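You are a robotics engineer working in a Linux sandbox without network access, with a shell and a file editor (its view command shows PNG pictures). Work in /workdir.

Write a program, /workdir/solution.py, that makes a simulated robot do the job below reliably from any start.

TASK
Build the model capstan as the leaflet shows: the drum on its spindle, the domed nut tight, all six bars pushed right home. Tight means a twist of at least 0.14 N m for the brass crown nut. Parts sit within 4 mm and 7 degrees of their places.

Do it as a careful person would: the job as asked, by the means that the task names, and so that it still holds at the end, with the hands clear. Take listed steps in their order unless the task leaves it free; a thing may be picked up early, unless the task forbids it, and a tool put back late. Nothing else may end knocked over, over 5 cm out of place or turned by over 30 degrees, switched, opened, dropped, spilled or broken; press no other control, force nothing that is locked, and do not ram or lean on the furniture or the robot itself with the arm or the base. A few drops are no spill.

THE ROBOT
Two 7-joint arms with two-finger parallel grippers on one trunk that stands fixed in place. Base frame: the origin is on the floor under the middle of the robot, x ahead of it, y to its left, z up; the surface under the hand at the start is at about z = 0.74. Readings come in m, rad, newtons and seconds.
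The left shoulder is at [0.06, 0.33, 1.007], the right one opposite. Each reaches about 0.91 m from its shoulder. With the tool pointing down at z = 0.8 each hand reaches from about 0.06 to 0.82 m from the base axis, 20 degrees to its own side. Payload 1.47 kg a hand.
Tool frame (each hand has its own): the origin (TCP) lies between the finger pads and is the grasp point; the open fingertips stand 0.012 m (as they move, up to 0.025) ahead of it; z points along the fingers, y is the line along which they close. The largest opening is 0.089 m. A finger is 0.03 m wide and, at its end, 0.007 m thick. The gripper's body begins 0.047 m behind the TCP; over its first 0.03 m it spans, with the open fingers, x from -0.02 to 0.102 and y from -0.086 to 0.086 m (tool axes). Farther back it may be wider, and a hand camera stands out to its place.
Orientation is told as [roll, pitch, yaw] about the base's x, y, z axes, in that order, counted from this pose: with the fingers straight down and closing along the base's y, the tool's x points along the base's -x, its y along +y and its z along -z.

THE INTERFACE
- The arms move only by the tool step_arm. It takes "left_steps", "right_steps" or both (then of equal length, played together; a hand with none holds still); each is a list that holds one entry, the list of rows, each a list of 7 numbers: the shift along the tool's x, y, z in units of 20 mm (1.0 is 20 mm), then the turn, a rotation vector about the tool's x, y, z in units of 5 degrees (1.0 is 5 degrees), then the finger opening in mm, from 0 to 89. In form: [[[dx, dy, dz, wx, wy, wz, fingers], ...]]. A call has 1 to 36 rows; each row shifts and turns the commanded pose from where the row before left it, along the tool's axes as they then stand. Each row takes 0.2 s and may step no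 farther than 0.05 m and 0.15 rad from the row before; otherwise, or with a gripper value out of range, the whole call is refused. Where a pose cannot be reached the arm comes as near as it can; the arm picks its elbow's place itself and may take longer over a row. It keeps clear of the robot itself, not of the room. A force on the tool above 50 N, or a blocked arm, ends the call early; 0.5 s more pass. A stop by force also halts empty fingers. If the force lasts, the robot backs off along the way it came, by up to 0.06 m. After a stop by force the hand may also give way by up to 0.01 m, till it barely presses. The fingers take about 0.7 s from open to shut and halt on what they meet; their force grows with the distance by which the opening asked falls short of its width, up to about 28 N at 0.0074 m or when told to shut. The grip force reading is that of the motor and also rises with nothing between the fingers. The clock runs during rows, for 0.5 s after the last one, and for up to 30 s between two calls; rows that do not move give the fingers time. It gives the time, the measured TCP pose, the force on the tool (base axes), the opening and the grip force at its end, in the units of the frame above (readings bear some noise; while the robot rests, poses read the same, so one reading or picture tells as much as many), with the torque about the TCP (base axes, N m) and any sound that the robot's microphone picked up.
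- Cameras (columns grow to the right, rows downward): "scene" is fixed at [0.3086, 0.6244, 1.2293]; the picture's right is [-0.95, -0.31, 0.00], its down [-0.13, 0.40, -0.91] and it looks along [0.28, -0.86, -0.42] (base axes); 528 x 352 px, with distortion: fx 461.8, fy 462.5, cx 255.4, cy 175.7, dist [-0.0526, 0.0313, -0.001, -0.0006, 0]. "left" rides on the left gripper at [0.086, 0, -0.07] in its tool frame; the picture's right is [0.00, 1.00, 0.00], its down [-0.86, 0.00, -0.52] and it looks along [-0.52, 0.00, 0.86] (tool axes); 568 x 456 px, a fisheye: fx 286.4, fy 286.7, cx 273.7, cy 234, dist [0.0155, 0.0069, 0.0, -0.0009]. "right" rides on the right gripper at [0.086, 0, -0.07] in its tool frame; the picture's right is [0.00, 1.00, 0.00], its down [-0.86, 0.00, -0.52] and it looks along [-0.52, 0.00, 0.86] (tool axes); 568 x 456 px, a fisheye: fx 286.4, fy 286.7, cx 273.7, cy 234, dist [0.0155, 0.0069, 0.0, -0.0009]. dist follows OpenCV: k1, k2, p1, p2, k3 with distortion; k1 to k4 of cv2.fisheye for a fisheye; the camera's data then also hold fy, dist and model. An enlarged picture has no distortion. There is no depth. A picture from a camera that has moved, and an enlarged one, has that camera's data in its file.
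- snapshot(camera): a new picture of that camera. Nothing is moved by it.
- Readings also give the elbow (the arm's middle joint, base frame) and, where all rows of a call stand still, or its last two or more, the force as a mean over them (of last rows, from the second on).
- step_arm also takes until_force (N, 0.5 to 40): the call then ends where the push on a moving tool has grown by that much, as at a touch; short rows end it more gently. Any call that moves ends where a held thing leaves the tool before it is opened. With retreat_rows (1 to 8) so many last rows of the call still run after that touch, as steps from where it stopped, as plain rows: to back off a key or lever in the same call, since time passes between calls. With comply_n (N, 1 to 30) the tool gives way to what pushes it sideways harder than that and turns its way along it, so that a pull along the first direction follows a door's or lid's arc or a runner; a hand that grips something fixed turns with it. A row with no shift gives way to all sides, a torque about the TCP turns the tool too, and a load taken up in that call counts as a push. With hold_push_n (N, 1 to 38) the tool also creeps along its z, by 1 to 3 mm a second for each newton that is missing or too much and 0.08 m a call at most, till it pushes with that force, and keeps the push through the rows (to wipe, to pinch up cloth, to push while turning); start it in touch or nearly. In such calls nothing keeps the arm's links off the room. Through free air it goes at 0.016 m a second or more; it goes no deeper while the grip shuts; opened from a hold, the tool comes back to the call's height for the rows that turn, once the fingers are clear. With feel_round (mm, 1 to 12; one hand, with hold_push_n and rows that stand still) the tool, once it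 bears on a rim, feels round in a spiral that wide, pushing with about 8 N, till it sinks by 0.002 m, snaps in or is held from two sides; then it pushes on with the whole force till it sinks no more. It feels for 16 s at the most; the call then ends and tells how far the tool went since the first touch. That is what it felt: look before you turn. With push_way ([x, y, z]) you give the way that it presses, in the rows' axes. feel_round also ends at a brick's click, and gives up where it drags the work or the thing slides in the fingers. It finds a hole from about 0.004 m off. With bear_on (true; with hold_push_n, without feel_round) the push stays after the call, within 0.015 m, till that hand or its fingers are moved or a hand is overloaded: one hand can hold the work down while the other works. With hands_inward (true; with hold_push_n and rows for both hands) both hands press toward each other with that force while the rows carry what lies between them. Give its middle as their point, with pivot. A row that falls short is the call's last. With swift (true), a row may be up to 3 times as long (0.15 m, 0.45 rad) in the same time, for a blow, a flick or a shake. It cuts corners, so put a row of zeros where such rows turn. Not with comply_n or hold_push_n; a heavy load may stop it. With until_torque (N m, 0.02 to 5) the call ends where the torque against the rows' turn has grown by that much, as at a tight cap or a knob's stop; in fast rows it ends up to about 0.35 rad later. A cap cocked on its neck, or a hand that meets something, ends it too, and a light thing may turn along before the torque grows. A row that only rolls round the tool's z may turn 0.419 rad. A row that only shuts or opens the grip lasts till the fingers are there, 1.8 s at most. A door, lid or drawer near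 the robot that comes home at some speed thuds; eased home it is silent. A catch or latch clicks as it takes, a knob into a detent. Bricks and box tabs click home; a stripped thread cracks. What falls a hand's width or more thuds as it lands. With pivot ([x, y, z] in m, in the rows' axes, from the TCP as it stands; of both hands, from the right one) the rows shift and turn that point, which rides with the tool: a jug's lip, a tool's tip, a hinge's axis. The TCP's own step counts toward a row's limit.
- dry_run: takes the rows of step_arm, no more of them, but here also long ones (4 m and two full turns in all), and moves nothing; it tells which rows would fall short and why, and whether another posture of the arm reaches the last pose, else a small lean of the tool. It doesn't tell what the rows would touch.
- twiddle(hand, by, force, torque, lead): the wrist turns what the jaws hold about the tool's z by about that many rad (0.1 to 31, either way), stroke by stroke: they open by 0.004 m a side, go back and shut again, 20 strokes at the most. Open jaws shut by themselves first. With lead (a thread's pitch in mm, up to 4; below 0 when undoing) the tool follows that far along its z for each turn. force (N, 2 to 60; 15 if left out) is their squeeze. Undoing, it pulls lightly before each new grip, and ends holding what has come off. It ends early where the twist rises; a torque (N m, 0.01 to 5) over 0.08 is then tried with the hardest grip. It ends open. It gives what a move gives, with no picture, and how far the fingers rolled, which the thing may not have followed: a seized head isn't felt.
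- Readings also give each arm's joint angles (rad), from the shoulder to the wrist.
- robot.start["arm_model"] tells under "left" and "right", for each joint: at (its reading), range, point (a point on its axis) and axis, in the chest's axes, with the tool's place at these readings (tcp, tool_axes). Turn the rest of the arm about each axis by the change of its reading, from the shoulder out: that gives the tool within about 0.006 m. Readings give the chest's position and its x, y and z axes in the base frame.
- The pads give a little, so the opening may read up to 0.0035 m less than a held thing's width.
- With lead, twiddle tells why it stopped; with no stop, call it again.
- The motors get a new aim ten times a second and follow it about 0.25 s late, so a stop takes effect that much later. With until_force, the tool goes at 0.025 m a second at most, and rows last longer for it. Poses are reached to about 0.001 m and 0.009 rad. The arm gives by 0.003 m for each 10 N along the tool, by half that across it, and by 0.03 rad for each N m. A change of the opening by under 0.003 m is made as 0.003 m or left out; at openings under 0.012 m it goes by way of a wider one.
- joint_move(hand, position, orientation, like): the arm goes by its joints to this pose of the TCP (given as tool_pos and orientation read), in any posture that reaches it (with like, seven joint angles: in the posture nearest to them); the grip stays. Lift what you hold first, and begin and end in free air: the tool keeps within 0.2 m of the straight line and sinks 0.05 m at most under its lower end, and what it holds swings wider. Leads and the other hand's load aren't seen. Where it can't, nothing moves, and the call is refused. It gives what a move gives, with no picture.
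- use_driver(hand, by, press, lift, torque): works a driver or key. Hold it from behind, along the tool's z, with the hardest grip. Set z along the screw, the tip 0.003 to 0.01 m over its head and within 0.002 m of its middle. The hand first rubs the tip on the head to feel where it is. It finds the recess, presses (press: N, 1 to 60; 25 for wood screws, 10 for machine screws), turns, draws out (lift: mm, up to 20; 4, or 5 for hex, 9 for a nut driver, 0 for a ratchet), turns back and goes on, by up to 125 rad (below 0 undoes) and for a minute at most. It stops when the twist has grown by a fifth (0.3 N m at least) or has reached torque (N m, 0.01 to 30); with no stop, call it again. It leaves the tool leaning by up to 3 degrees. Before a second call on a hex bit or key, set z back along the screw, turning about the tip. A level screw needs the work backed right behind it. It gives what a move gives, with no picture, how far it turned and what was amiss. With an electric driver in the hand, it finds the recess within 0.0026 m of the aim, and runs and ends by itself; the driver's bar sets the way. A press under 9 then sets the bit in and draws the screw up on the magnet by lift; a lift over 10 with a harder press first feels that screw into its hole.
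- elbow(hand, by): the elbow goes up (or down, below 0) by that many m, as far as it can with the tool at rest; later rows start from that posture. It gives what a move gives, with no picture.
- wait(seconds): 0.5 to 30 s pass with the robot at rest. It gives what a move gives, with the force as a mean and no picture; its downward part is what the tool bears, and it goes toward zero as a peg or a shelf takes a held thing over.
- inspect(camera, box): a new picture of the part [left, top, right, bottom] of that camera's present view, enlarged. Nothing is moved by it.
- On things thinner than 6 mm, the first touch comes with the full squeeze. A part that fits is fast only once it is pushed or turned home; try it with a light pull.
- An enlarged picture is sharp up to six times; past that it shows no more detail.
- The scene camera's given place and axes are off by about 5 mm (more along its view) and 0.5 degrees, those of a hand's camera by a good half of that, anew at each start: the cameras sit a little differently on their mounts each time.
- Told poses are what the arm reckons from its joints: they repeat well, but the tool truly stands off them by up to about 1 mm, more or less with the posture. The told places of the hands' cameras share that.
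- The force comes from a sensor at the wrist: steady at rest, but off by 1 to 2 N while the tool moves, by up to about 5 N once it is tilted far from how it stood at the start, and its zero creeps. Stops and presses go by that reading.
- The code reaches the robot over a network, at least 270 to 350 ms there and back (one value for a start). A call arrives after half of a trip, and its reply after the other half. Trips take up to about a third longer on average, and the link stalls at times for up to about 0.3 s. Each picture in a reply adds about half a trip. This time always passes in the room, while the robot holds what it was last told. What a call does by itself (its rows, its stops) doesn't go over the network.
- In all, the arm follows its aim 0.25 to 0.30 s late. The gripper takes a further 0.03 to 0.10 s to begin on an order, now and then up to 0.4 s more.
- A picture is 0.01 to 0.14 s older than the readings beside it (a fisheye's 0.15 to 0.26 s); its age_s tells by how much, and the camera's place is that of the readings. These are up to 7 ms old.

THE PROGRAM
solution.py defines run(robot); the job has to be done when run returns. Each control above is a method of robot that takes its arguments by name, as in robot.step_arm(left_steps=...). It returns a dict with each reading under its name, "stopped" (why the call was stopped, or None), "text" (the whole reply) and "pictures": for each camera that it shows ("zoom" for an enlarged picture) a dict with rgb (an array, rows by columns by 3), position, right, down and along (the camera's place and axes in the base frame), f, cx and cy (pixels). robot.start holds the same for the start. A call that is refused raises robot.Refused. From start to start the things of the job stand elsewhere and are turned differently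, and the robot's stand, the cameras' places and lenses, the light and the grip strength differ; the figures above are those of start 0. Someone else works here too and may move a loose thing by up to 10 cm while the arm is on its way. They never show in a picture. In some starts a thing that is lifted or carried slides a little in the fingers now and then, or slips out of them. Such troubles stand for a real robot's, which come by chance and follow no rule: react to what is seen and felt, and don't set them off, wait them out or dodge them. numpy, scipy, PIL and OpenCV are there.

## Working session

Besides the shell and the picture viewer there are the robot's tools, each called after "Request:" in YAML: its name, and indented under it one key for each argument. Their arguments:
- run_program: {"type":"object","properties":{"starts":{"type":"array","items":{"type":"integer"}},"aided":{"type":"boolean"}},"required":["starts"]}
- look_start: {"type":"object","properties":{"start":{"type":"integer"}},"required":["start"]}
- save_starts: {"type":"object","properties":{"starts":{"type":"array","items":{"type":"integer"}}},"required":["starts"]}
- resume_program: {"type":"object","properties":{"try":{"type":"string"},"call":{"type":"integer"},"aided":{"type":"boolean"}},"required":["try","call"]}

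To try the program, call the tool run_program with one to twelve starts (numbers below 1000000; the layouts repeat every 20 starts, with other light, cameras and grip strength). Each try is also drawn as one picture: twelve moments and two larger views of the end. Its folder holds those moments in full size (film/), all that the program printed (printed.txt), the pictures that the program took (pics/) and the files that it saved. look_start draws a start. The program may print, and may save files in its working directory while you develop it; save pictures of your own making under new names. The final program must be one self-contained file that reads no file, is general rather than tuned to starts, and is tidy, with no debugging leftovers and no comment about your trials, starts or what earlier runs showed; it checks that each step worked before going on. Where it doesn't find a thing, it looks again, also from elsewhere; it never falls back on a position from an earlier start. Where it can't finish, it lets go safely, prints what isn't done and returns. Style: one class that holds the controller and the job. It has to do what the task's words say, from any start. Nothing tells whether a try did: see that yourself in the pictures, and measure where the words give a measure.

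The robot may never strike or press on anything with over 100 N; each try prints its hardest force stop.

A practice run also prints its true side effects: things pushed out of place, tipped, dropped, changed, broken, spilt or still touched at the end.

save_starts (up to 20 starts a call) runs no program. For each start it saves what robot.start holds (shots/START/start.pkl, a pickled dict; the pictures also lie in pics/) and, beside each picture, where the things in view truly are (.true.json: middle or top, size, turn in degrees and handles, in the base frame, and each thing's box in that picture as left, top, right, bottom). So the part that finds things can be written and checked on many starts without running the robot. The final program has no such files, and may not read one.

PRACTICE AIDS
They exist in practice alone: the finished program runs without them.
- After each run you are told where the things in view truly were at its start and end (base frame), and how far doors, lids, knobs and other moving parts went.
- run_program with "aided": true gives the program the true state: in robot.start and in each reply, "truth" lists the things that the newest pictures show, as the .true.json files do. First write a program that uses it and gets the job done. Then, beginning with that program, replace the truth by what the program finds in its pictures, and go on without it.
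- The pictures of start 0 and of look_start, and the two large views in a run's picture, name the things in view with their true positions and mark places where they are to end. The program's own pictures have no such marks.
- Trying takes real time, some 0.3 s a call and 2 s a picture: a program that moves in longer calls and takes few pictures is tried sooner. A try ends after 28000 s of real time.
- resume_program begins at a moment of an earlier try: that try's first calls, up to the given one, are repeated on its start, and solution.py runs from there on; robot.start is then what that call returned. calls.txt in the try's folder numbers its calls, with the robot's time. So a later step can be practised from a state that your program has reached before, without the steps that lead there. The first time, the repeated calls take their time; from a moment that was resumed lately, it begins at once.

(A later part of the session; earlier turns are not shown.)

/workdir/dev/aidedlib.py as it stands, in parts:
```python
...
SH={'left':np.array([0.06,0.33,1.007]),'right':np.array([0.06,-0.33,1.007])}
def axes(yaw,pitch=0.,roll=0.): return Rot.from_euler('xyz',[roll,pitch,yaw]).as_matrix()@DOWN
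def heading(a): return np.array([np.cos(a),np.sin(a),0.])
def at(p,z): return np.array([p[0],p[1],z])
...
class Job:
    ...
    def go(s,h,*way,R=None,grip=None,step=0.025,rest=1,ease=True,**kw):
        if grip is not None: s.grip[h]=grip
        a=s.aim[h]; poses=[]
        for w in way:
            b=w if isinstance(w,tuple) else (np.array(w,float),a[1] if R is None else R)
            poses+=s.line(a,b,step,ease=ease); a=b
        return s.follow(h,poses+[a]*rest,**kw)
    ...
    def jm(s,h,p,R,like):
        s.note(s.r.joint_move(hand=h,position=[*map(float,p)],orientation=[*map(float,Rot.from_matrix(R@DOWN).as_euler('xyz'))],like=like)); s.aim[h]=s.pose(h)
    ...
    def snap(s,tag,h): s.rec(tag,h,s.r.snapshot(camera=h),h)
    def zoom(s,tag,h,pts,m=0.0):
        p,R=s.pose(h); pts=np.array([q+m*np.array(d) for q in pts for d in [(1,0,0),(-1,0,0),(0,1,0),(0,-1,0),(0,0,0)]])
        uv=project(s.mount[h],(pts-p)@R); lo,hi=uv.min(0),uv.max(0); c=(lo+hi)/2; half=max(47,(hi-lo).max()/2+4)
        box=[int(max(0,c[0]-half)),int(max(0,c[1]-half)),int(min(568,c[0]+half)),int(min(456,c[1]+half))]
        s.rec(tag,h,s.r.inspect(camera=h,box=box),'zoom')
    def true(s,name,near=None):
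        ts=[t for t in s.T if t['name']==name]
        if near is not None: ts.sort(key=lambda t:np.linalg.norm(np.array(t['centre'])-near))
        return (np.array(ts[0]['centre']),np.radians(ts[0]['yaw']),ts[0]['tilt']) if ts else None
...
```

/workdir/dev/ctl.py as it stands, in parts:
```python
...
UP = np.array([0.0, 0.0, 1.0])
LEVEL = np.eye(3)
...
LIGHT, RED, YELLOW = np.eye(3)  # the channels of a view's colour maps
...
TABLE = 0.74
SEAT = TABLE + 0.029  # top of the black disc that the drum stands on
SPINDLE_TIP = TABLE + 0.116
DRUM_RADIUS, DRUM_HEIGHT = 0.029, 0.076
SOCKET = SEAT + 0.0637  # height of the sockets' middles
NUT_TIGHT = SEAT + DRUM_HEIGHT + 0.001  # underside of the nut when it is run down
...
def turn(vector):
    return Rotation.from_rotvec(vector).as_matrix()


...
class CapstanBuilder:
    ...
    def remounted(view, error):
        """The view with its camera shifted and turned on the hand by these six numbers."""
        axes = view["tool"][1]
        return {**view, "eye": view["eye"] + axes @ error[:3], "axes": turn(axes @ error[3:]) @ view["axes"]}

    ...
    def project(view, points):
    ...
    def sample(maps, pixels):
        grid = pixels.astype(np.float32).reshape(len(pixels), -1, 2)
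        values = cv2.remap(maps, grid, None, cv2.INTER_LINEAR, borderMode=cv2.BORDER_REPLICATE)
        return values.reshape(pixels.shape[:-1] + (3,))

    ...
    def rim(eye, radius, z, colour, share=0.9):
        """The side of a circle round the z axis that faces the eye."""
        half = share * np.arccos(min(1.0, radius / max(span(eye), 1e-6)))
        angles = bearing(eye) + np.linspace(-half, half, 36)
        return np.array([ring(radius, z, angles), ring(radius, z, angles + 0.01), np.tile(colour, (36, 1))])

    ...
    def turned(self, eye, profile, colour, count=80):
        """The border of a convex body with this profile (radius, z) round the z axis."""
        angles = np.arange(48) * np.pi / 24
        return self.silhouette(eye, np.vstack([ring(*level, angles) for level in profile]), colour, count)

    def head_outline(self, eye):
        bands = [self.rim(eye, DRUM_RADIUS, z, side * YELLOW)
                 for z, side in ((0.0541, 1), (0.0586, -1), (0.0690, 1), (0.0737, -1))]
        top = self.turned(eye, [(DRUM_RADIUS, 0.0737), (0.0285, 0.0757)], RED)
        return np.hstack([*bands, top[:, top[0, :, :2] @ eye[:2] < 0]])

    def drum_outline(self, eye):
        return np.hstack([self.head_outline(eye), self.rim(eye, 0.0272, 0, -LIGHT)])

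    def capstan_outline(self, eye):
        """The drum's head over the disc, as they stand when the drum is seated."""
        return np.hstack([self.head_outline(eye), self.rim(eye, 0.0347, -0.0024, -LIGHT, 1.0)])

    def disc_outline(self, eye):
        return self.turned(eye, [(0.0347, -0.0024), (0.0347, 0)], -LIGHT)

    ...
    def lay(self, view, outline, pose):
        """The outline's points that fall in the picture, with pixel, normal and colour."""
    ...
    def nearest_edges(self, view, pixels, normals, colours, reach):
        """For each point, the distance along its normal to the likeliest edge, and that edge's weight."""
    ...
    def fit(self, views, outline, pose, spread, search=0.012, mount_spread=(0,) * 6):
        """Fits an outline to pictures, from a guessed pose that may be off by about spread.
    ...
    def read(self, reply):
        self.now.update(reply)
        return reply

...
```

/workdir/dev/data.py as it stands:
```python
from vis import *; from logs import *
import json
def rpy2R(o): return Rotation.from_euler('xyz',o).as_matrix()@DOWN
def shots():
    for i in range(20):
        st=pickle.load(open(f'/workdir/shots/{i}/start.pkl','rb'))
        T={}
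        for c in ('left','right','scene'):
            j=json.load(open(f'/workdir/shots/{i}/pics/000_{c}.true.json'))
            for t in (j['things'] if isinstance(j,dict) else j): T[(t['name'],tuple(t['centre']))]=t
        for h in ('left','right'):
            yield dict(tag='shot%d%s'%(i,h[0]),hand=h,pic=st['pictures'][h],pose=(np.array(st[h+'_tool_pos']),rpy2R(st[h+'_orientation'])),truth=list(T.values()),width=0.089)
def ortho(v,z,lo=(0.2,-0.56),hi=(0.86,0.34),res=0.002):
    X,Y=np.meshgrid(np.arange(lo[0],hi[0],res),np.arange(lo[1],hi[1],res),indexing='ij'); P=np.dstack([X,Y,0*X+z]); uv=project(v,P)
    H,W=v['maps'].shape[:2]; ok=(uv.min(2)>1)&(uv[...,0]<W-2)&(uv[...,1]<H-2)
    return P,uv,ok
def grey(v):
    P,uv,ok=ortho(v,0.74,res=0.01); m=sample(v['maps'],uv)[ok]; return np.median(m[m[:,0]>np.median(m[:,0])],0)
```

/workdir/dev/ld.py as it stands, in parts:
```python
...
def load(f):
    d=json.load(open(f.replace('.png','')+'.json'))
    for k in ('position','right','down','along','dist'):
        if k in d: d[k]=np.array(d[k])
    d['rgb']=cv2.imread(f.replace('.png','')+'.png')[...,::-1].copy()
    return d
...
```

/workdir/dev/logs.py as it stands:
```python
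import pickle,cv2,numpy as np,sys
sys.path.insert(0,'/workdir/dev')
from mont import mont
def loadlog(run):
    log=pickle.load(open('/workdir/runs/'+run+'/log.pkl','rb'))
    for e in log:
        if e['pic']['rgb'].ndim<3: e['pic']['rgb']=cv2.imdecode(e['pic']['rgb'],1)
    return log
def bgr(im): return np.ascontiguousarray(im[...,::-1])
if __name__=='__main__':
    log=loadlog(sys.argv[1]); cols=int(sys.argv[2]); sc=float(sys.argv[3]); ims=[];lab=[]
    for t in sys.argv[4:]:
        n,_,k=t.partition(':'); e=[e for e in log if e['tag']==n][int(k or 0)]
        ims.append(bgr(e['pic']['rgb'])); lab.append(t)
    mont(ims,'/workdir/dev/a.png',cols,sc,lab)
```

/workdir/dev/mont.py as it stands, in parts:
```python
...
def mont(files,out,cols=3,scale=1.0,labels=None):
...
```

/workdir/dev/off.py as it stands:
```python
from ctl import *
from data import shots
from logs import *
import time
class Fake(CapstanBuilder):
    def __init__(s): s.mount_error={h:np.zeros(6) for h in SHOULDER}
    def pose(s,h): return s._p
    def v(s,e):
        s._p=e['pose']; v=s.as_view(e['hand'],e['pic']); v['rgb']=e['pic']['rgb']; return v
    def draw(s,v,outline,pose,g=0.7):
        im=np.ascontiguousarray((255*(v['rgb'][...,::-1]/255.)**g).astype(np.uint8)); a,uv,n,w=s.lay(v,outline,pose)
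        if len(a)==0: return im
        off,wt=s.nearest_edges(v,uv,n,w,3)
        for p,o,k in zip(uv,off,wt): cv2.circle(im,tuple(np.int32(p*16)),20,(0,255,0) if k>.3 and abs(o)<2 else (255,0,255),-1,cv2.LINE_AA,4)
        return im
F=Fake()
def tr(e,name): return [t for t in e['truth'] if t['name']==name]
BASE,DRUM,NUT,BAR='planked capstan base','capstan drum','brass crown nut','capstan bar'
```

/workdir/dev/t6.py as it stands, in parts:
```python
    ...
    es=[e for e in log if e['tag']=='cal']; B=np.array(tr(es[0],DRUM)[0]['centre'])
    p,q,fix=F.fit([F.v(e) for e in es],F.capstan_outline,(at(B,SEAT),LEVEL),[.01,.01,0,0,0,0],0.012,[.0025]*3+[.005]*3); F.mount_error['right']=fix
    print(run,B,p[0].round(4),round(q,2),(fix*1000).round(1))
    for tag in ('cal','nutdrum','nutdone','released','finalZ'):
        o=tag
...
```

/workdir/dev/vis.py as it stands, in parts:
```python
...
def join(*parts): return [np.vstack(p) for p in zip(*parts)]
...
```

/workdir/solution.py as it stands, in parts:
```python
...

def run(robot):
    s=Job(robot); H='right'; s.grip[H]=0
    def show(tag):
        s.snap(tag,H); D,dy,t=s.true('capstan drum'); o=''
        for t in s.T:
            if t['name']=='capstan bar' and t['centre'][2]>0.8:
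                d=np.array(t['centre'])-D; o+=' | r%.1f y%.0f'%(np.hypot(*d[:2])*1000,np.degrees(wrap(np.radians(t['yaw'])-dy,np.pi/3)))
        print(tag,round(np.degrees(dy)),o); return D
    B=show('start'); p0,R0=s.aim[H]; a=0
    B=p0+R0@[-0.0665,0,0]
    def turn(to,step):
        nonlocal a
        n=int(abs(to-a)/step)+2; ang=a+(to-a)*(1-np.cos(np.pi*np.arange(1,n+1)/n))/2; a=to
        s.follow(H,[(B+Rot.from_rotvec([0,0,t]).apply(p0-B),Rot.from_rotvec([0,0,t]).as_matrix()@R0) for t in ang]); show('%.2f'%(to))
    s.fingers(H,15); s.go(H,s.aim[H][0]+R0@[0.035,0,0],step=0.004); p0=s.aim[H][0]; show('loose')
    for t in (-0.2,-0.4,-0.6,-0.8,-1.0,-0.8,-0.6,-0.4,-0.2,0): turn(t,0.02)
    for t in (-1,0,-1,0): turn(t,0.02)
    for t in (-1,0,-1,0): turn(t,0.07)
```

View /workdir/dev/a.png

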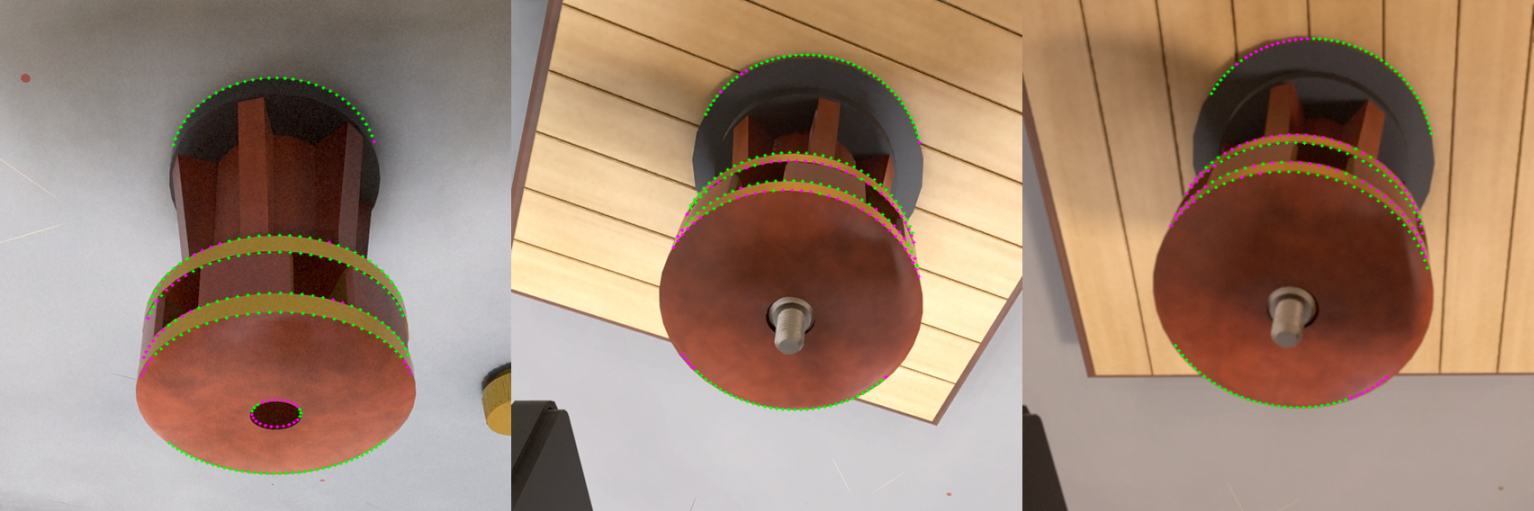

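```bash
cd /workdir/dev; cat > t8.py <<'E'
from off import *
for run in ('011_start16','011_start19','011_start5'):
    log=loadlog(run); n=0
    for a,b in zip(log,log[1:]):
        if a['pic'].get('model')=='fisheye' and 'model' not in b['pic'] and np.linalg.norm(a['pose'][0]-b['pose'][0])<1e-3 and (b['tag']!='barheld' or n<4):
            n+=1; w,z=F.v(a),F.v(b); U,V=np.meshgrid(np.arange(568.),np.arange(568.))
            P=np.dstack([(U-z['middle'][0])/z['focus'][0],(V-z['middle'][1])/z['focus'][1],0*U+1])@z['axes'].T+z['eye']
            A=F.sample(w['maps'],F.project(w,P))[...,0]; Z=cv2.GaussianBlur(z['maps'][...,0],(0,0),z['focus'][0]/286*0.7)
            M=np.eye(2,3,dtype=np.float32); cc,M=cv2.findTransformECC(A,Z,M,cv2.MOTION_AFFINE,(3,100,1e-6))
            print(run,b['tag'],round(z['focus'][0]),'fish f',a['pic']['f'],round(cc,3),M[:,:2].round(4).ravel(),(M@[284,284,1]-284).round(1),np.abs(w['axes']-z['axes']).max().round(3))
E
python t8.py
```

```text
011_start16 drum 840 fish f 286.4 0.984 [ 1.0025e+00 -3.8000e-03 -9.0000e-04  1.0039e+00] [2.1 0.5] 0.0
011_start16 drumheld 605 fish f 286.4 0.99 [ 1.0023e+00 -1.4000e-03 -7.0000e-04  1.0004e+00] [0.9 1. ] 0.0
011_start16 nut 1697 fish f 286.4 0.951 [1.0084 0.0249 0.0107 0.997 ] [ 4.5 -3.9] 0.0
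011_start16 nutheld 1577 fish f 286.4 0.977 [1.0015 0.0057 0.0046 1.0129] [2.3 5.8] 0.0
011_start16 finalZ 595 fish f 286.4 0.99 [ 9.999e-01 -1.200e-03  3.000e-04  9.988e-01] [1. 1.] 0.0
011_start19 drum 853 fish f 286.4 0.987 [1.0006 0.0021 0.0018 1.0017] [2.2 0.4] 0.0
011_start19 drumheld 631 fish f 286.4 0.992 [1.001e+00 1.000e-04 5.000e-04 1.000e+00] [0.8 1. ] 0.0
011_start19 nut 1700 fish f 286.4 0.969 [ 1.0089  0.0465 -0.0078  1.0117] [ 5.1 -2.6] 0.0
011_start19 nutheld 1577 fish f 286.4 0.973 [ 1.0005 -0.0022 -0.0035  1.0242] [3.9 7.2] 0.0
011_start19 finalZ 558 fish f 286.4 0.973 [ 0.9977  0.     -0.0015  0.9988] [1. 1.] 0.0
011_start5 drum 828 fish f 286.4 0.985 [ 1.0012e+00 -1.0000e-03 -1.1600e-02  1.0034e+00] [1.9 0.5] 0.0
011_start5 drumheld 595 fish f 286.4 0.989 [ 1.0017  0.     -0.      1.0006] [1.  0.9] 0.0
011_start5 nut 1697 fish f 286.4 0.976 [0.9967 0.0345 0.0046 1.0223] [4.1 1.1] 0.0
011_start5 nutheld 1583 fish f 286.4 0.976 [1.004  0.0031 0.0117 1.0143] [2.4 6.2] 0.0
```

```bash
cd /workdir/dev; python - <<'E'
import pickle
for i in (0,1,2,5,16,19):
    st=pickle.load(open(f'/workdir/shots/{i}/start.pkl','rb'))
    print(i,[(c,p['f'],p['fy'],p['cx'],p['cy'],list(p['dist'])[:1]) for c,p in st['pictures'].items()], st['chest position'] if 'chest position' in st else list(st)[-8:])
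E
cat /workdir/shots/0/pics/000_left.true.json | head -c 1200
```

```text
0 [('scene', 461.8, 462.5, 255.4, 175.7, [np.float64(-0.0526)]), ('right', 286.4, 286.7, 273.7, 234.0, [np.float64(0.0155)]), ('left', 286.4, 286.7, 273.7, 234.0, [np.float64(0.0155)])] [-0.0, -0.0001, 1.0071]
1 [('scene', 441.2, 441.8, 255.4, 175.7, [np.float64(-0.0526)]), ('right', 286.4, 286.7, 273.7, 234.0, [np.float64(0.0155)]), ('left', 286.4, 286.7, 273.7, 234.0, [np.float64(0.0155)])] [0.0, 0.0002, 1.007]
2 [('scene', 461.8, 462.5, 255.4, 175.7, [np.float64(-0.0526)]), ('right', 286.4, 286.7, 273.7, 234.0, [np.float64(0.0155)]), ('left', 286.4, 286.7, 273.7, 234.0, [np.float64(0.0155)])] [-0.0001, -0.0001, 1.0069]
5 [('scene', 461.8, 462.5, 255.4, 175.7, [np.float64(-0.0526)]), ('right', 286.4, 286.7, 273.7, 234.0, [np.float64(0.0155)]), ('left', 286.4, 286.7, 273.7, 234.0, [np.float64(0.0155)])] [-0.0001, -0.0002, 1.0069]
16 [('scene', 461.8, 462.5, 255.4, 175.7, [np.float64(-0.0526)]), ('right', 286.4, 286.7, 273.7, 234.0, [np.float64(0.0155)]), ('left', 286.4, 286.7, 273.7, 234.0, [np.float64(0.0155)])] [-0.0001, 0.0, 1.0069]
19 [('scene', 461.8, 462.5, 255.4, 175.7, [np.float64(-0.0526)]), ('right', 286.4, 286.7, 273.7, 234.0, [np.float64(0.0155)]), ('left', 286.4, 286.7, 273.7, 234.0, [np.float64(0.0155)])] [-0.0001, 0.0, 1.0069]
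{"time_s": 0.0, "things": [{"name": "planked capstan base", "centre": [0.51, -0.052, 0.798], "size": [0.17, 0.17, 0.116], "yaw": -93.0, "tilt": 0, "foot_top_z": [0.74, 0.856], "box": [100, 120, 239, 252]}, {"name": "capstan drum", "centre": [0.552, 0.104, 0.778], "size": [0.058, 0.058, 0.076], "yaw": -97.0, "tilt": 0, "foot_top_z": [0.74, 0.816], "box": [267, 198, 317, 265]}, {"name": "capstan bar", "centre": [0.554, -0.316, 0.757], "size": [0.11, 0.01, 0.01], "yaw": -77.0, "tilt": 0, "foot_top_z": [0.752, 0.762], "box": [21, 213, 62, 234]}, {"name": "capstan bar", "centre": [0.595, -0.308, 0.757], "size": [0.11, 0.01, 0.01], "yaw": -82.0, "tilt": 0, "foot_top_z": [0.752, 0.762], "box": [30, 237, 74, 252]}, {"name": "capstan bar", "centre": [0.636, -0.3, 0.757], "size": [0.11, 0.01, 0.01], "yaw": -78.0, "tilt": 0, "foot_top_z": [0.752, 0.762], "box": [42, 254, 84, 273]}, {"name": "capstan bar", "centre": [0.677, -0.292, 0.757], "size": [0.11, 0.01, 0.01], "yaw": -76.0, "tilt": 0, "foot_top_z": [0.752, 0.762], "box": [52, 271, 95, 292]}, {"name": "capstan bar", "centre": [0.719, -0.284, 0.757], "size": [0.11, 0.01, 0.01], "yaw": -81.0, "tilt": 0, "foot_top_z": [0.752, 0.762], "box":
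```

```bash
cd /workdir; python - <<'E'
s=open('dev/aidedlib.py').read()
s=s[:s.index('def run(robot)')] if 'def run(robot)' in s else s
s+='''
def run(robot):
    s=Job(robot); L,H='left','right'
    BASE,DRUM,NUT,BAR='planked capstan base','capstan drum','brass crown nut','capstan bar'
    s.jm(H,[0.55,-0.32,1.0],axes(np.pi/2),[0,0,0,1.8,0,1.3,1.5])
    s.jm(L,[0.48,0.06,1.0],axes(0.2),[0.6,0,0,1.9,0,1.2,-2.3])
    s.snap('surveyR',H); C=sorted([np.array(t['centre']) for t in s.T if t['name']==BAR],key=lambda c:c[0])[2]
    s.snap('surveyL',L); B,by,_=s.true(BASE); D=s.true(DRUM)[0]; N=s.true(NUT)[0]
    for t in s.T:
        if t['name']=='brass thumb nut': s.zoom('thumb',L,[np.array(t['centre'])],0.03)
    s.zoom('crown',L,[N],0.03)
    for h,tag,P,z0,m in ((L,'drum',D,0.87,0.05),(L,'disc',at(B,0.769),0.90,0.05),(H,'bar',C,0.82,0.065)):
        phi=np.arctan2(*(P-SH[h])[1::-1])
        for k,(yaw,back,side,dz) in enumerate(((0.6,0.04,0,0.18),(0.6,0.03,0,0.08),(0.6,0.01,0,0),(0.6,0.03,0.07,0.0),(1.4,0.01,0,0),(2.2,0.02,0,0),(2.2,0.03,0,0.1))):
            a=phi+yaw; s.go(h,at(P,z0+dz)-back*heading(phi)+side*heading(a+np.pi/2),R=axes(a),rest=3)
            s.zoom('m'+tag,h,[P],m)
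        s.go(h,at(P,1.0)-0.05*heading(phi),R=axes(phi+0.8))
        if tag=='disc': s.go(L,[0.36,0.27,1.0],R=axes(0.2))
    pickle.dump(s.log,open('log.pkl','wb'))
'''
open('solution.py','w').write(s)
E
```

```text
(no output)
```

Request:
run_program:
  starts: [0,3,7,10]
  aided: true

```text
start 0: the program ran to its end; ended at 93 s after 56 calls; force stops 0; side effects: none; picture: runs/014_start0/film.png
truly, at the start (base frame, m): planked capstan base middle [0.51, -0.052, 0.798], turned -93.0 degrees; capstan drum middle [0.552, 0.104, 0.778], turned -97.0 degrees; capstan bar middle [0.554, -0.316, 0.757], turned -77.0 degrees; capstan bar middle [0.595, -0.308, 0.757], turned -82.0 degrees; capstan bar middle [0.636, -0.3, 0.757], turned -78.0 degrees; capstan bar middle [0.677, -0.292, 0.757], turned -76.0 degrees; capstan bar middle [0.719, -0.284, 0.757], turned -81.0 degrees; capstan bar middle [0.76, -0.276, 0.757], turned -79.0 degrees; brass crown nut middle [0.504, -0.181, 0.748], turned 45.0 degrees; orange funnel middle [0.508, 0.26, 0.761], turned -90.0 degrees; brass thumb nut middle [0.573, 0.26, 0.748], turned 90.0 degrees; safety goggles middle [0.15, -0.7, 0.987], turned -180.0 degrees; brass thumb nut middle [0.635, 0.26, 0.748], turned 90.0 degrees; towing winch middle [0.441, 0.335, 0.753], turned -96.0 degrees; ballast bar middle [0.503, 0.335, 0.748], turned -93.0 degrees; ballast bar middle [0.553, 0.335, 0.748], turned -87.0 degrees
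truly, at the end (base frame, m): planked capstan base middle [0.51, -0.052, 0.798], turned -93.0 degrees; capstan drum middle [0.552, 0.104, 0.778], turned -97.0 degrees; capstan bar middle [0.554, -0.316, 0.757], turned -77.0 degrees; capstan bar middle [0.595, -0.308, 0.757], turned -82.0 degrees; capstan bar middle [0.636, -0.3, 0.757], turned -78.0 degrees; capstan bar middle [0.677, -0.292, 0.757], turned -76.0 degrees; capstan bar middle [0.719, -0.284, 0.757], turned -81.0 degrees; capstan bar middle [0.76, -0.276, 0.757], turned -79.0 degrees; brass crown nut middle [0.504, -0.181, 0.748], turned 45.0 degrees; bar rest middle [0.657, -0.296, 0.746], turned -79.0 degrees; towing winch middle [0.441, 0.335, 0.753], turned -96.0 degrees; orange funnel middle [0.508, 0.26, 0.761], turned -90.0 degrees; ballast bar middle [0.503, 0.335, 0.748], turned -93.0 degrees; ballast bar middle [0.553, 0.335, 0.748], turned -87.0 degrees; brass thumb nut middle [0.573, 0.26, 0.748], turned 90.0 degrees; blue rudder servo middle [0.608, 0.335, 0.754], turned -80.0 degrees

start 3: the program ran to its end; ended at 95 s after 56 calls; force stops 0; side effects: none; picture: runs/014_start3/film.png
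truly, at the start (base frame, m): planked capstan base middle [0.547, -0.031, 0.798], turned -23.0 degrees; capstan drum middle [0.468, 0.185, 0.778], turned 47.0 degrees; capstan bar middle [0.402, -0.211, 0.757], turned -108.0 degrees; capstan bar middle [0.442, -0.225, 0.757], turned -113.0 degrees; capstan bar middle [0.481, -0.24, 0.757], turned -109.0 degrees; capstan bar middle [0.521, -0.254, 0.757], turned -107.0 degrees; capstan bar middle [0.56, -0.269, 0.757], turned -112.0 degrees; capstan bar middle [0.599, -0.283, 0.757], turned -110.0 degrees; brass crown nut middle [0.385, -0.082, 0.748], turned 138.0 degrees; bar rest middle [0.501, -0.247, 0.746], turned -110.0 degrees; safety goggles middle [0.15, -0.65, 0.987], turned 180.0 degrees; orange funnel middle [0.508, 0.31, 0.761], turned -90.0 degrees; capstan leaflet middle [0.808, -0.051, 0.873], turned -93.0 degrees; brass thumb nut middle [0.573, 0.31, 0.748], turned 90.0 degrees; brass thumb nut middle [0.635, 0.31, 0.748], turned 90.0 degrees; towing winch middle [0.441, 0.385, 0.753], turned -96.0 degrees
truly, at the end (base frame, m): planked capstan base middle [0.547, -0.031, 0.798], turned -23.0 degrees; capstan drum middle [0.468, 0.185, 0.778], turned 47.0 degrees; capstan bar middle [0.402, -0.211, 0.757], turned -108.0 degrees; capstan bar middle [0.442, -0.225, 0.757], turned -113.0 degrees; capstan bar middle [0.481, -0.24, 0.757], turned -109.0 degrees; capstan bar middle [0.521, -0.254, 0.757], turned -107.0 degrees; capstan bar middle [0.56, -0.269, 0.757], turned -112.0 degrees; capstan bar middle [0.599, -0.283, 0.757], turned -110.0 degrees; brass crown nut middle [0.385, -0.082, 0.748], turned 138.0 degrees; bar rest middle [0.501, -0.247, 0.746], turned -110.0 degrees; orange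 funnel middle [0.508, 0.31, 0.761], turned -90.0 degrees; towing winch middle [0.441, 0.385, 0.753], turned -96.0 degrees; ballast bar middle [0.503, 0.385, 0.748], turned -93.0 degrees; brass thumb nut middle [0.573, 0.31, 0.748], turned 90.0 degrees; ballast bar middle [0.553, 0.385, 0.748], turned -87.0 degrees; blue rudder servo middle [0.608, 0.385, 0.754], turned -80.0 degrees

start 7: the program ran to its end; ended at 94 s after 56 calls; force stops 0; side effects: none; picture: runs/014_start7/film.png
truly, at the start (base frame, m): planked capstan base middle [0.58, -0.008, 0.798], turned -144.0 degrees; capstan drum middle [0.52, 0.163, 0.778], turned -89.0 degrees; capstan bar middle [0.467, -0.265, 0.757], turned -73.0 degrees; capstan bar middle [0.508, -0.254, 0.757], turned -78.0 degrees; capstan bar middle [0.548, -0.244, 0.757], turned -74.0 degrees; capstan bar middle [0.589, -0.233, 0.757], turned -72.0 degrees; capstan bar middle [0.629, -0.222, 0.757], turned -77.0 degrees; capstan bar middle [0.67, -0.211, 0.757], turned -75.0 degrees; brass crown nut middle [0.42, -0.035, 0.748], turned 82.0 degrees; orange funnel middle [0.508, 0.31, 0.761], turned -90.0 degrees; bar rest middle [0.569, -0.238, 0.746], turned -75.0 degrees; brass thumb nut middle [0.573, 0.31, 0.748], turned 90.0 degrees; brass thumb nut middle [0.635, 0.31, 0.748], turned 90.0 degrees; towing winch middle [0.441, 0.385, 0.753], turned -96.0 degrees; ballast bar middle [0.503, 0.385, 0.748], turned -93.0 degrees; ballast bar middle [0.553, 0.385, 0.748], turned -87.0 degrees
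truly, at the end (base frame, m): planked capstan base middle [0.605, 0.039, 0.798], turned -143.0 degrees; capstan drum middle [0.52, 0.163, 0.778], turned -89.0 degrees; capstan bar middle [0.467, -0.265, 0.757], turned -73.0 degrees; capstan bar middle [0.508, -0.254, 0.757], turned -78.0 degrees; capstan bar middle [0.548, -0.244, 0.757], turned -74.0 degrees; capstan bar middle [0.589, -0.233, 0.757], turned -72.0 degrees; capstan bar middle [0.629, -0.222, 0.757], turned -77.0 degrees; capstan bar middle [0.67, -0.211, 0.757], turned -75.0 degrees; brass crown nut middle [0.42, -0.035, 0.748], turned 82.0 degrees; bar rest middle [0.569, -0.238, 0.746], turned -75.0 degrees; orange funnel middle [0.508, 0.31, 0.761], turned -90.0 degrees; towing winch middle [0.441, 0.385, 0.753], turned -96.0 degrees; ballast bar middle [0.503, 0.385, 0.748], turned -93.0 degrees; brass thumb nut middle [0.573, 0.31, 0.748], turned 90.0 degrees; ballast bar middle [0.553, 0.385, 0.748], turned -87.0 degrees; blue rudder servo middle [0.608, 0.385, 0.754], turned -80.0 degrees

start 10: the program ran to its end; ended at 90 s after 56 calls; force stops 0; side effects: none; picture: runs/014_start10/film.png
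truly, at the start (base frame, m): planked capstan base middle [0.451, 0.015, 0.798], turned -176.0 degrees; capstan drum middle [0.535, 0.161, 0.778], turned -113.0 degrees; capstan bar middle [0.335, -0.212, 0.757], turned -99.0 degrees; capstan bar middle [0.376, -0.22, 0.757], turned -104.0 degrees; capstan bar middle [0.417, -0.228, 0.757], turned -100.0 degrees; capstan bar middle [0.458, -0.236, 0.757], turned -98.0 degrees; capstan bar middle [0.5, -0.245, 0.757], turned -103.0 degrees; capstan bar middle [0.541, -0.253, 0.757], turned -101.0 degrees; brass crown nut middle [0.301, -0.11, 0.748], turned -40.0 degrees; bar rest middle [0.438, -0.232, 0.746], turned -101.0 degrees; orange funnel middle [0.458, 0.31, 0.761], turned -90.0 degrees; capstan leaflet middle [0.754, 0.035, 0.873], turned -88.0 degrees
truly, at the end (base frame, m): planked capstan base middle [0.451, 0.015, 0.798], turned -176.0 degrees; capstan drum middle [0.535, 0.161, 0.778], turned -113.0 degrees; capstan bar middle [0.335, -0.212, 0.757], turned -99.0 degrees; capstan bar middle [0.376, -0.22, 0.757], turned -104.0 degrees; capstan bar middle [0.417, -0.228, 0.757], turned -100.0 degrees; capstan bar middle [0.458, -0.236, 0.757], turned -98.0 degrees; capstan bar middle [0.5, -0.245, 0.757], turned -103.0 degrees; capstan bar middle [0.541, -0.253, 0.757], turned -101.0 degrees; brass crown nut middle [0.301, -0.11, 0.748], turned -40.0 degrees; orange funnel middle [0.458, 0.31, 0.761], turned -90.0 degrees; bar rest middle [0.438, -0.232, 0.746], turned -101.0 degrees; towing winch middle [0.391, 0.385, 0.753], turned -96.0 degrees; ballast bar middle [0.453, 0.385, 0.748], turned -93.0 degrees; brass thumb nut middle [0.523, 0.31, 0.748], turned 90.0 degrees; ballast bar middle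 [0.503, 0.385, 0.748], turned -87.0 degrees; blue rudder servo middle [0.558, 0.385, 0.754], turned -80.0 degrees
```

```bash
cd /workdir/dev; cat > t7.py <<'E'
from off import *
from scipy.optimize import least_squares
ims=[]
for run in ('014_start0','014_start3','014_start7','014_start10'):
    log=loadlog(run)
    ims+=[bgr(e['pic']['rgb']) for e in log if e['tag'] in('thumb','crown')]
    for tag,name,out,z,sp,mid in (('mdrum',DRUM,F.drum_outline,TABLE,[.01]*3+[.002,.002,0],0.055),('mdisc',BASE,F.disc_outline,SEAT,[.01]*3+[0]*3,0),('mbar',BAR,F.bar_outline,0.757,[.01]*3+[0,.002,.03],0)):
        rows=[]; es=[e for e in log if e['tag']==tag]
        for e in es:
            t=min(tr(e,name),key=lambda t:np.linalg.norm(t['centre']-es[2]['pose'][0])); c=at(t['centre'],z); v=F.v(e)
            p,q,_=F.fit([v],out,(c,turn(UP*np.radians(t['yaw']))),sp); p,q,_=F.fit([v],out,p,sp,0.002); R=e['pose'][1]
            if q>0.4: rows.append((R,R.T@(p[0]+mid*UP-v['eye']),R.T@(c+mid*UP-v['eye']),q))
        def res(x):
            return np.r_[np.concatenate([(turn(x[3:6]*0.005)@m*(1+x[6]*0.03)+x[:3]*0.005-t-R.T@np.r_[x[7:9],0]*0.0004)/0.0005 for R,m,t,q in rows]),x]
        s=least_squares(res,np.zeros(9),loss='soft_l1')
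        print(run,tag,len(rows),(s.x[:6]*5).round(1),'scale%%: %.2f'%(s.x[6]*3),'rms',(res(s.x)[:-9].reshape(-1,3).std(0)*0.5).round(2),np.round([r[3] for r in rows],1))
mont(ims,'a.png',6,0.42)
E
python t7.py
```

```text
014_start0 mdrum 6 [ 1.9  5.5 -6.1 -0.   0.4  0.4] scale%: -0.65 rms [0.19 0.53 0.43] [0.6 0.6 0.7 0.7 0.6 0.6]
014_start0 mdisc 7 [-0.1  4.5 -4.1 -2.8  4.4 -3. ] scale%: 0.79 rms [0.35 0.24 0.36] [1.  0.9 0.9 0.9 0.9 0.9 1. ]
014_start0 mbar 7 [-0.4 -1.2 -0.8  0.8  0.8  1.1] scale%: -0.31 rms [0.18 0.07 0.1 ] [1.  0.9 0.9 0.8 0.9 0.8 1. ]
014_start3 mdrum 7 [ 2.  -1.9 -0.3  1.2  0.4  0.4] scale%: -0.70 rms [0.1  0.37 0.3 ] [0.6 0.8 0.8 0.8 0.7 0.6 0.6]
014_start3 mdisc 7 [ 0.1 -2.6  1.9 -2.1  3.7 -1.2] scale%: 0.60 rms [0.23 0.22 0.27] [1.  0.9 0.9 0.9 0.8 0.9 1. ]
014_start3 mbar 7 [ 3.2  0.4 -4.2 -0.3 -1.5  1.7] scale%: 0.08 rms [0.1  0.2  0.25] [0.9 0.9 0.8 0.6 0.8 0.9 0.9]
014_start7 mdrum 7 [ 0.6 -0.4 -4.6  1.2 -0.8  3.7] scale%: -0.51 rms [0.22 0.44 0.34] [0.5 0.6 0.6 0.7 0.6 0.6 0.6]
014_start7 mdisc 7 [-1.7 -0.6 -2.  -0.1  2.5  1.7] scale%: 0.59 rms [0.67 0.43 1.36] [1.  0.9 0.9 0.9 0.9 1.  1. ]
014_start7 mbar 7 [-2.4  0.7  1.6  6.7  4.3  3.9] scale%: -0.03 rms [0.16 0.19 0.25] [1.  0.9 0.9 0.7 0.9 0.9 1. ]
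014_start10 mdrum 7 [ 3.5  1.8 -4.6  5.3 -2.2 -2.1] scale%: -0.74 rms [0.32 0.21 0.67] [0.6 0.6 0.7 0.7 0.6 0.5 0.5]
014_start10 mdisc 7 [ 2.3  1.6 -1.9  4.  -2.1 -1.7] scale%: 0.37 rms [0.34 0.28 0.18] [1.  1.  0.9 0.9 0.9 0.9 1. ]
014_start10 mbar 7 [-3.2 -3.6  6.6  4.8 -1.2 -0.6] scale%: -0.23 rms [0.53 0.22 0.51] [0.9 0.9 0.8 0.7 0.8 0.9 0.9]
```

View /workdir/dev/a.png

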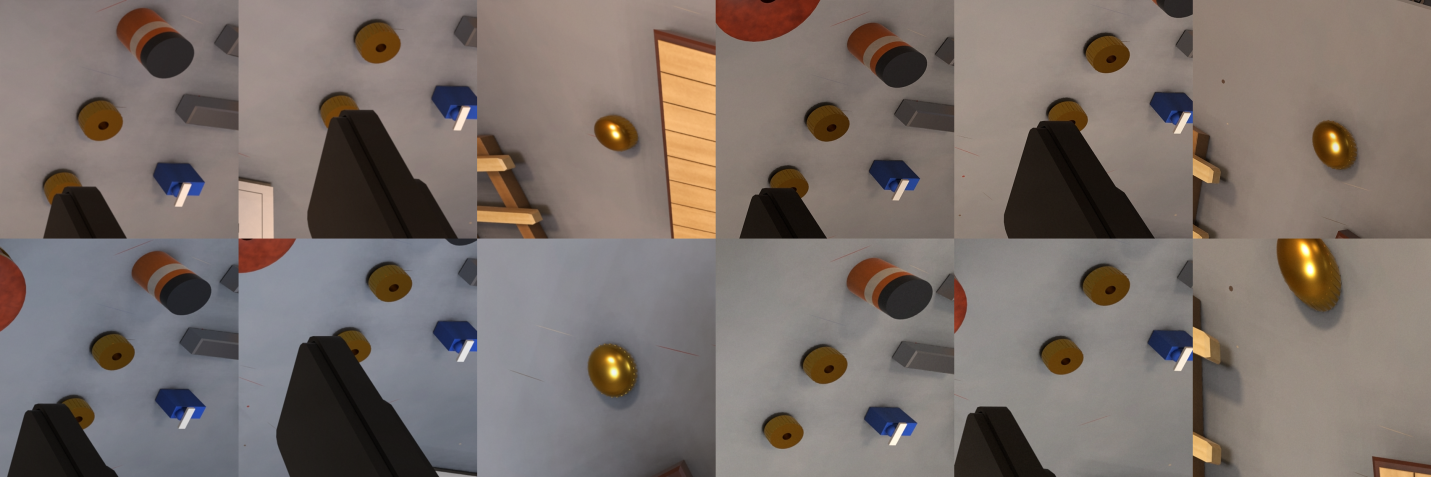

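```bash
cd /workdir/dev; cat > bundle.py <<'E'
from off import *
def bundle(items,D,keys,rounds=6,armsig=0.0004):
    """items: dict(v,out,pose,group,obj); shared dims, per-group mount, per-obj xy, per-picture shift"""
    groups=sorted({I['group'] for I in items}); objs=sorted({I['obj'] for I in items}); nk=len(keys)
    og=nk; oo=og+6*len(groups); op=oo+3*len(objs); n=op+3*len(items)
    sig=np.r_[[0.002]*nk,([.004]*3+[.005]*3)*len(groups),[.0003,.0003,1e-5]*len(objs),[armsig]*3*len(items)]; x=np.zeros(n); D0=dict(D)
    for I in items:
        g=og+6*groups.index(I['group'])
        if not x[g:g+3].any():
            p,q,_=F.fit([I['v']],I['out'],I['pose'],[.01]*3+[0]*3); x[g:g+3]=-I['v']['tool'][1].T@(p[0]-I['pose'][0])
    for it in range(rounds):
        A=np.diag(1/sig**2); b=-x/sig**2; qs=[]
        for i,I in enumerate(items):
            g=og+6*groups.index(I['group']); o=oo+3*objs.index(I['obj']); k=op+3*i
            v=F.remounted(I['v'],x[g:g+6]); p=(I['pose'][0]+x[o:o+3]+x[k:k+3],I['pose'][1]); I['vv'],I['pp']=v,p
            a,uv,nr,w=F.lay(v,I['out'],p); reach=[12,8,6,5][min(it,3)]; off,wt=F.nearest_edges(v,uv,nr,w,reach); W=wt/(1+(off/(reach/2))**2)**2/9; cols=[]; qs.append(np.mean(wt*(abs(off)<2)))
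            for key in keys:
                D[key]+=1e-5; a2,uv2,_,_=F.lay(v,I['out'],p); D[key]-=1e-5
                cols.append(np.clip(((uv2-uv)*nr).sum(1)/1e-5,-3e4,3e4) if len(a2)==len(a) else 0*off)
            P=a@p[1].T+p[0]
            for e in np.eye(6): cols.append(((F.project(F.remounted(v,1e-5*e),P)-uv)*nr).sum(1)/1e-5)
            sh=[((F.project(v,P+1e-5*e)-uv)*nr).sum(1)/1e-5 for e in np.eye(3)]
            J=np.column_stack(cols+sh+sh); idx=np.r_[0:nk,g:g+6,o:o+3,k:k+3]
            A[np.ix_(idx,idx)]+=J.T*W@J; b[idx]+=J.T*W@off
        x+=np.linalg.solve(A,b)
        for j,key in enumerate(keys): D[key]=D0[key]+x[j]
    sd=np.sqrt(np.diag(np.linalg.inv(A)))
    print(' '.join('%s=%.2f(%.2f)'%(k,D[k]*1000,sd[j]*1000) for j,k in enumerate(keys)))
    for j,g in enumerate(groups): print(g,(x[og+6*j:og+6*j+6]*1000).round(1))
    print('q',np.round(np.percentile(qs,[0,25,50,75,100]),2),'arm rms',(x[op:].reshape(-1,3).std(0)*1000).round(2))
D=dict(rb=0.0287,z0=0.0541,z1=0.0586,z2=0.069,z3=0.0737,rt=0.027,zt=0.076,rt2=0.0285,zt2=0.075,rf=0.0272,rd=0.0349,zd=0.003,z4=0.0)
def head(eye):
    top=F.turned(eye,[(D['rb'],D['z3']),(D['rt2'],D['zt2']),(D['rt'],D['zt'])],RED)
    far=np.argsort(top[0,:,:2]@eye[:2])[:32]
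    return np.hstack([*[F.rim(eye,D['rb'],D['z%d'%i],YELLOW*s) for i,s in enumerate((1,-1,1,-1))],top[:,np.sort(far)]])
def drum(eye): return np.hstack([head(eye),F.rim(eye,D['rf'],D['z4'],-LIGHT)])
def seated(eye): return np.hstack([head(eye),F.rim(eye,D['rd'],-D['zd'],-LIGHT,1.0)])
def disc(eye): return F.turned(eye,[(D['rd'],-D['zd']),(D['rd'],0)],-LIGHT)
E
cat > t9.py <<'E'
from bundle import *
items=[]
for run in ('014_start0','014_start3','014_start7','014_start10','011_start16','011_start19','011_start5'):
    for e in loadlog(run):
        tag=e['tag']
        if tag in('mdrum','drum'): name,out,z=DRUM,drum,TABLE
        elif tag in('mdisc','disc'): name,out,z=BASE,disc,SEAT
        elif tag in('cal','nutdrum'): name,out,z=DRUM,seated,SEAT
        else: continue
        c=at(tr(e,name)[0]['centre'],z); items.append(dict(v=F.v(e),out=out,pose=(c,LEVEL),group=run+e['hand'],obj=run+name+str(c)))
bundle(items,D,['rb','z0','z1','z2','z3','rt','zt','rt2','zt2','rf','rd','zd'],10)
mont([F.draw(items[i]['vv'],items[i]['out'],items[i]['pp']) for i in (2,9,59)],'a.png',3,0.9)
E
python t9.py
```

```text
rb=28.58(0.05) z0=52.58(0.15) z1=58.02(0.15) z2=67.77(0.15) z3=72.83(0.15) rt=25.25(0.47) zt=75.92(0.46) rt2=28.94(0.07) zt2=73.10(0.18) rf=26.80(0.06) rd=34.82(0.04) zd=3.96(0.19)
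011_start16left [ 2.2 -1.4 -3.5  2.4 -0.6 -0.5]
011_start16right [ 3.5 -1.9 -4.8  0.9 -1.6 -0.2]
011_start19left [ 0.4 -0.5  2.2 -1.3 -1.4  1.2]
011_start19right [-2.3  0.9 -0.6 -5.7  2.2 -0. ]
011_start5left [ 7.   1.7 -8.   0.1 -2.  -0.3]
011_start5right [ 0.1  0.2 -4.2 -1.6  4.6  0.4]
014_start0left [ 0.2  4.7 -3.8 -1.6  3.9 -2.8]
014_start10left [ 2.8  2.  -2.4  6.7 -2.7 -3.2]
014_start3left [ 1.  -2.4  1.8 -0.8  1.5 -1.3]
014_start7left [-0.9 -1.  -2.  -1.2  1.   3.4]
q [0.34 0.71 0.86 0.94 1.  ] arm rms [0.17 0.17 0.1 ]
```

```bash
cd /workdir/dev; python - <<'E'
s=open('ctl.py').read()
s=s.replace('DRUM_RADIUS, DRUM_HEIGHT = 0.029, 0.076','DRUM_RADIUS, DRUM_HEIGHT = 0.0286, 0.076')
s=s.replace('SOCKET = SEAT + 0.0637','SOCKET = SEAT + 0.0632')
s=s.replace('((0.0541, 1), (0.0586, -1), (0.0690, 1), (0.0737, -1))','((0.0526, 1), (0.0580, -1), (0.0678, 1), (0.0728, -1))')
s=s.replace('[(DRUM_RADIUS, 0.0737), (0.0285, 0.0757)]','[(0.0289, 0.0731), (0.0253, DRUM_HEIGHT)]')
s=s.replace('self.rim(eye, 0.0272, 0, -LIGHT)','self.rim(eye, 0.0268, 0, -LIGHT)')
s=s.replace('self.rim(eye, 0.0347, -0.0024, -LIGHT, 1.0)','self.rim(eye, DISC_RADIUS, DECK - SEAT, -LIGHT, 1.0)')
s=s.replace('[(0.0347, -0.0024), (0.0347, 0)]','[(DISC_RADIUS, DECK - SEAT), (DISC_RADIUS, 0)]')
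s=s.replace('SEAT = TABLE + 0.029 ','DECK, DECK_HALF = TABLE + 0.025, 0.085\nDISC_RADIUS = 0.0348\nSEAT = TABLE + 0.029 ')
open('ctl.py','w').write(s)
s=open('t6.py').read()
i=s.index('Q={}'); j=s.index("for run in ('011_start16','011_start19','011_start5'):\n    log")
s=s[:i]+s[j:]
s=s.replace('[.0025]*3+[.005]*3','[.004]*3+[.002]*3').replace("'released','finalZ'):","'finalZ'):")
open('t6.py','w').write(s)
E
python t6.py
```

```text
011_start16 [ 0.636 -0.114  0.807] [ 0.6359 -0.1143  0.769 ] 0.89 [ 3.5 -1.9 -4.8  0.8 -1.1  0. ]
cal | [-0.1 -0.2 -0.1] q0.87 a-0.9 s1.05 | [-0.1 -0.4  0. ] q0.90 a-0.6 s0.96 | [-0.1 -0.2  0. ] q0.88 a-0.5 s0.95
nutdrum | [-0.1 -0.1 -0. ] q0.78 a-0.7 s1.00
nutdone | [-0.5 -1.4 -0.1] q0.87 a-0.3 s0.89
finalZ | [ 0.7 -0.9 -0.5] q0.73 a20.9 s0.17
nut | [-1.1  0.   0.6] q0.47
nutheld | [-0.  -0.3 -0.7] q0.38
bar | [-0.2 -0.2 -1.3] q0.96 -0.8 | [-0.1 -0.  -1.5] q0.95 -1.0 | [-0.1  0.2 -1.7] q0.96 -1.0 | [-0.2  0.1 -1.2] q0.97 -1.0 | [-0.1  0.1 -1.2] q0.95 -0.7 | [-0.3  0.7 -1.5] q0.89 0.5
barheld | [-0.5 -0.4 -1.1] q0.58 -0.8 | [-0.7 -0.6 -0.6] q0.63 -0.3 | [-0.5 -1.2 -0.6] q0.65 0.1 | [-0.7 -0.4 -0.2] q0.63 -0.7 | [-0.4 -1.5 -0.3] q0.64 -0.1 | [-0.5 -0.5 -0.2] q0.66 -0.6
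011_start19 [ 0.701 -0.033  0.807] [ 0.7015 -0.0323  0.769 ] 0.78 [-2.3  1.4 -0.2 -1.1 -0.5 -0. ]
cal | [ 0.6  0.9 -0.2] q0.78 a-0.9 s0.96 | [ 0.6  0.7 -0. ] q0.77 a-1.2 s0.78 | [0.6 0.7 0.3] q0.82 a-0.7 s0.80
nutdrum | [0.4 1.1 0. ] q0.67 a0.9 s0.85
nutdone | [ 1.2  0.7 -0.1] q0.86 a0.6 s0.85
finalZ | [ 1.7  1.  -1.1] q0.63 a-22.4 s0.20
nut | [0.9 2.4 0.6] q0.54
nutheld | [ 1.   1.1 -0.6] q0.32
bar | [ 1.  -0.2  0.7] q0.91 0.2 | [ 1.   0.4 -0.3] q0.87 -0.4 | [ 0.6 -0.1  0.8] q0.87 0.2 | [ 1.2 -0.3  0.8] q0.93 0.2 | [0.6 0.9 0.4] q0.92 -0.2 | [ 1.7  1.3 -0.7] q0.90 -1.0
barheld | [0.4 0.8 0.1] q0.58 -0.1 | [0.7 2.2 2.7] q0.52 -0.6 | [0.8 0.8 2.1] q0.55 -4.4 | [-0.3  2.   2.9] q0.50 -0.7 | [0.7 0.4 2.5] q0.57 -5.1 | [0.2 2.4 2.8] q0.53 -0.6
011_start5 [0.456 0.024 0.807] [0.4562 0.0245 0.769 ] 0.85 [ 0.4  0.1 -4.  -1.   1.8 -0. ]
cal | [ 0.1  0.6 -0.1] q0.88 a-1.4 s0.98 | [0.4 0.2 0.2] q0.90 a-0.9 s0.80 | [0.2 0.5 0.1] q0.86 a-1.6 s1.20
nutdrum | [ 0.3  0.3 -0.2] q0.76 a-1.7 s0.95
nutdone | [ 0.5  0.4 -0.1] q0.85 a1.6 s0.81
finalZ
nut | [0.4 0.1 0.5] q0.51
nutheld | [ 0.1  1.7 -1.5] q0.35
bar | [ 0.1  1.4 -0.5] q0.92 1.0 | [ 0.1  1.6 -0.9] q0.91 0.8 | [-0.1  1.5 -0.5] q0.94 1.2
barheld | [0.8 0.6 1.1] q0.66 -2.6 | [ 0.1  1.  -0.4] q0.57 -1.2 | [0.4 0.3 0.5] q0.60 -1.3
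```

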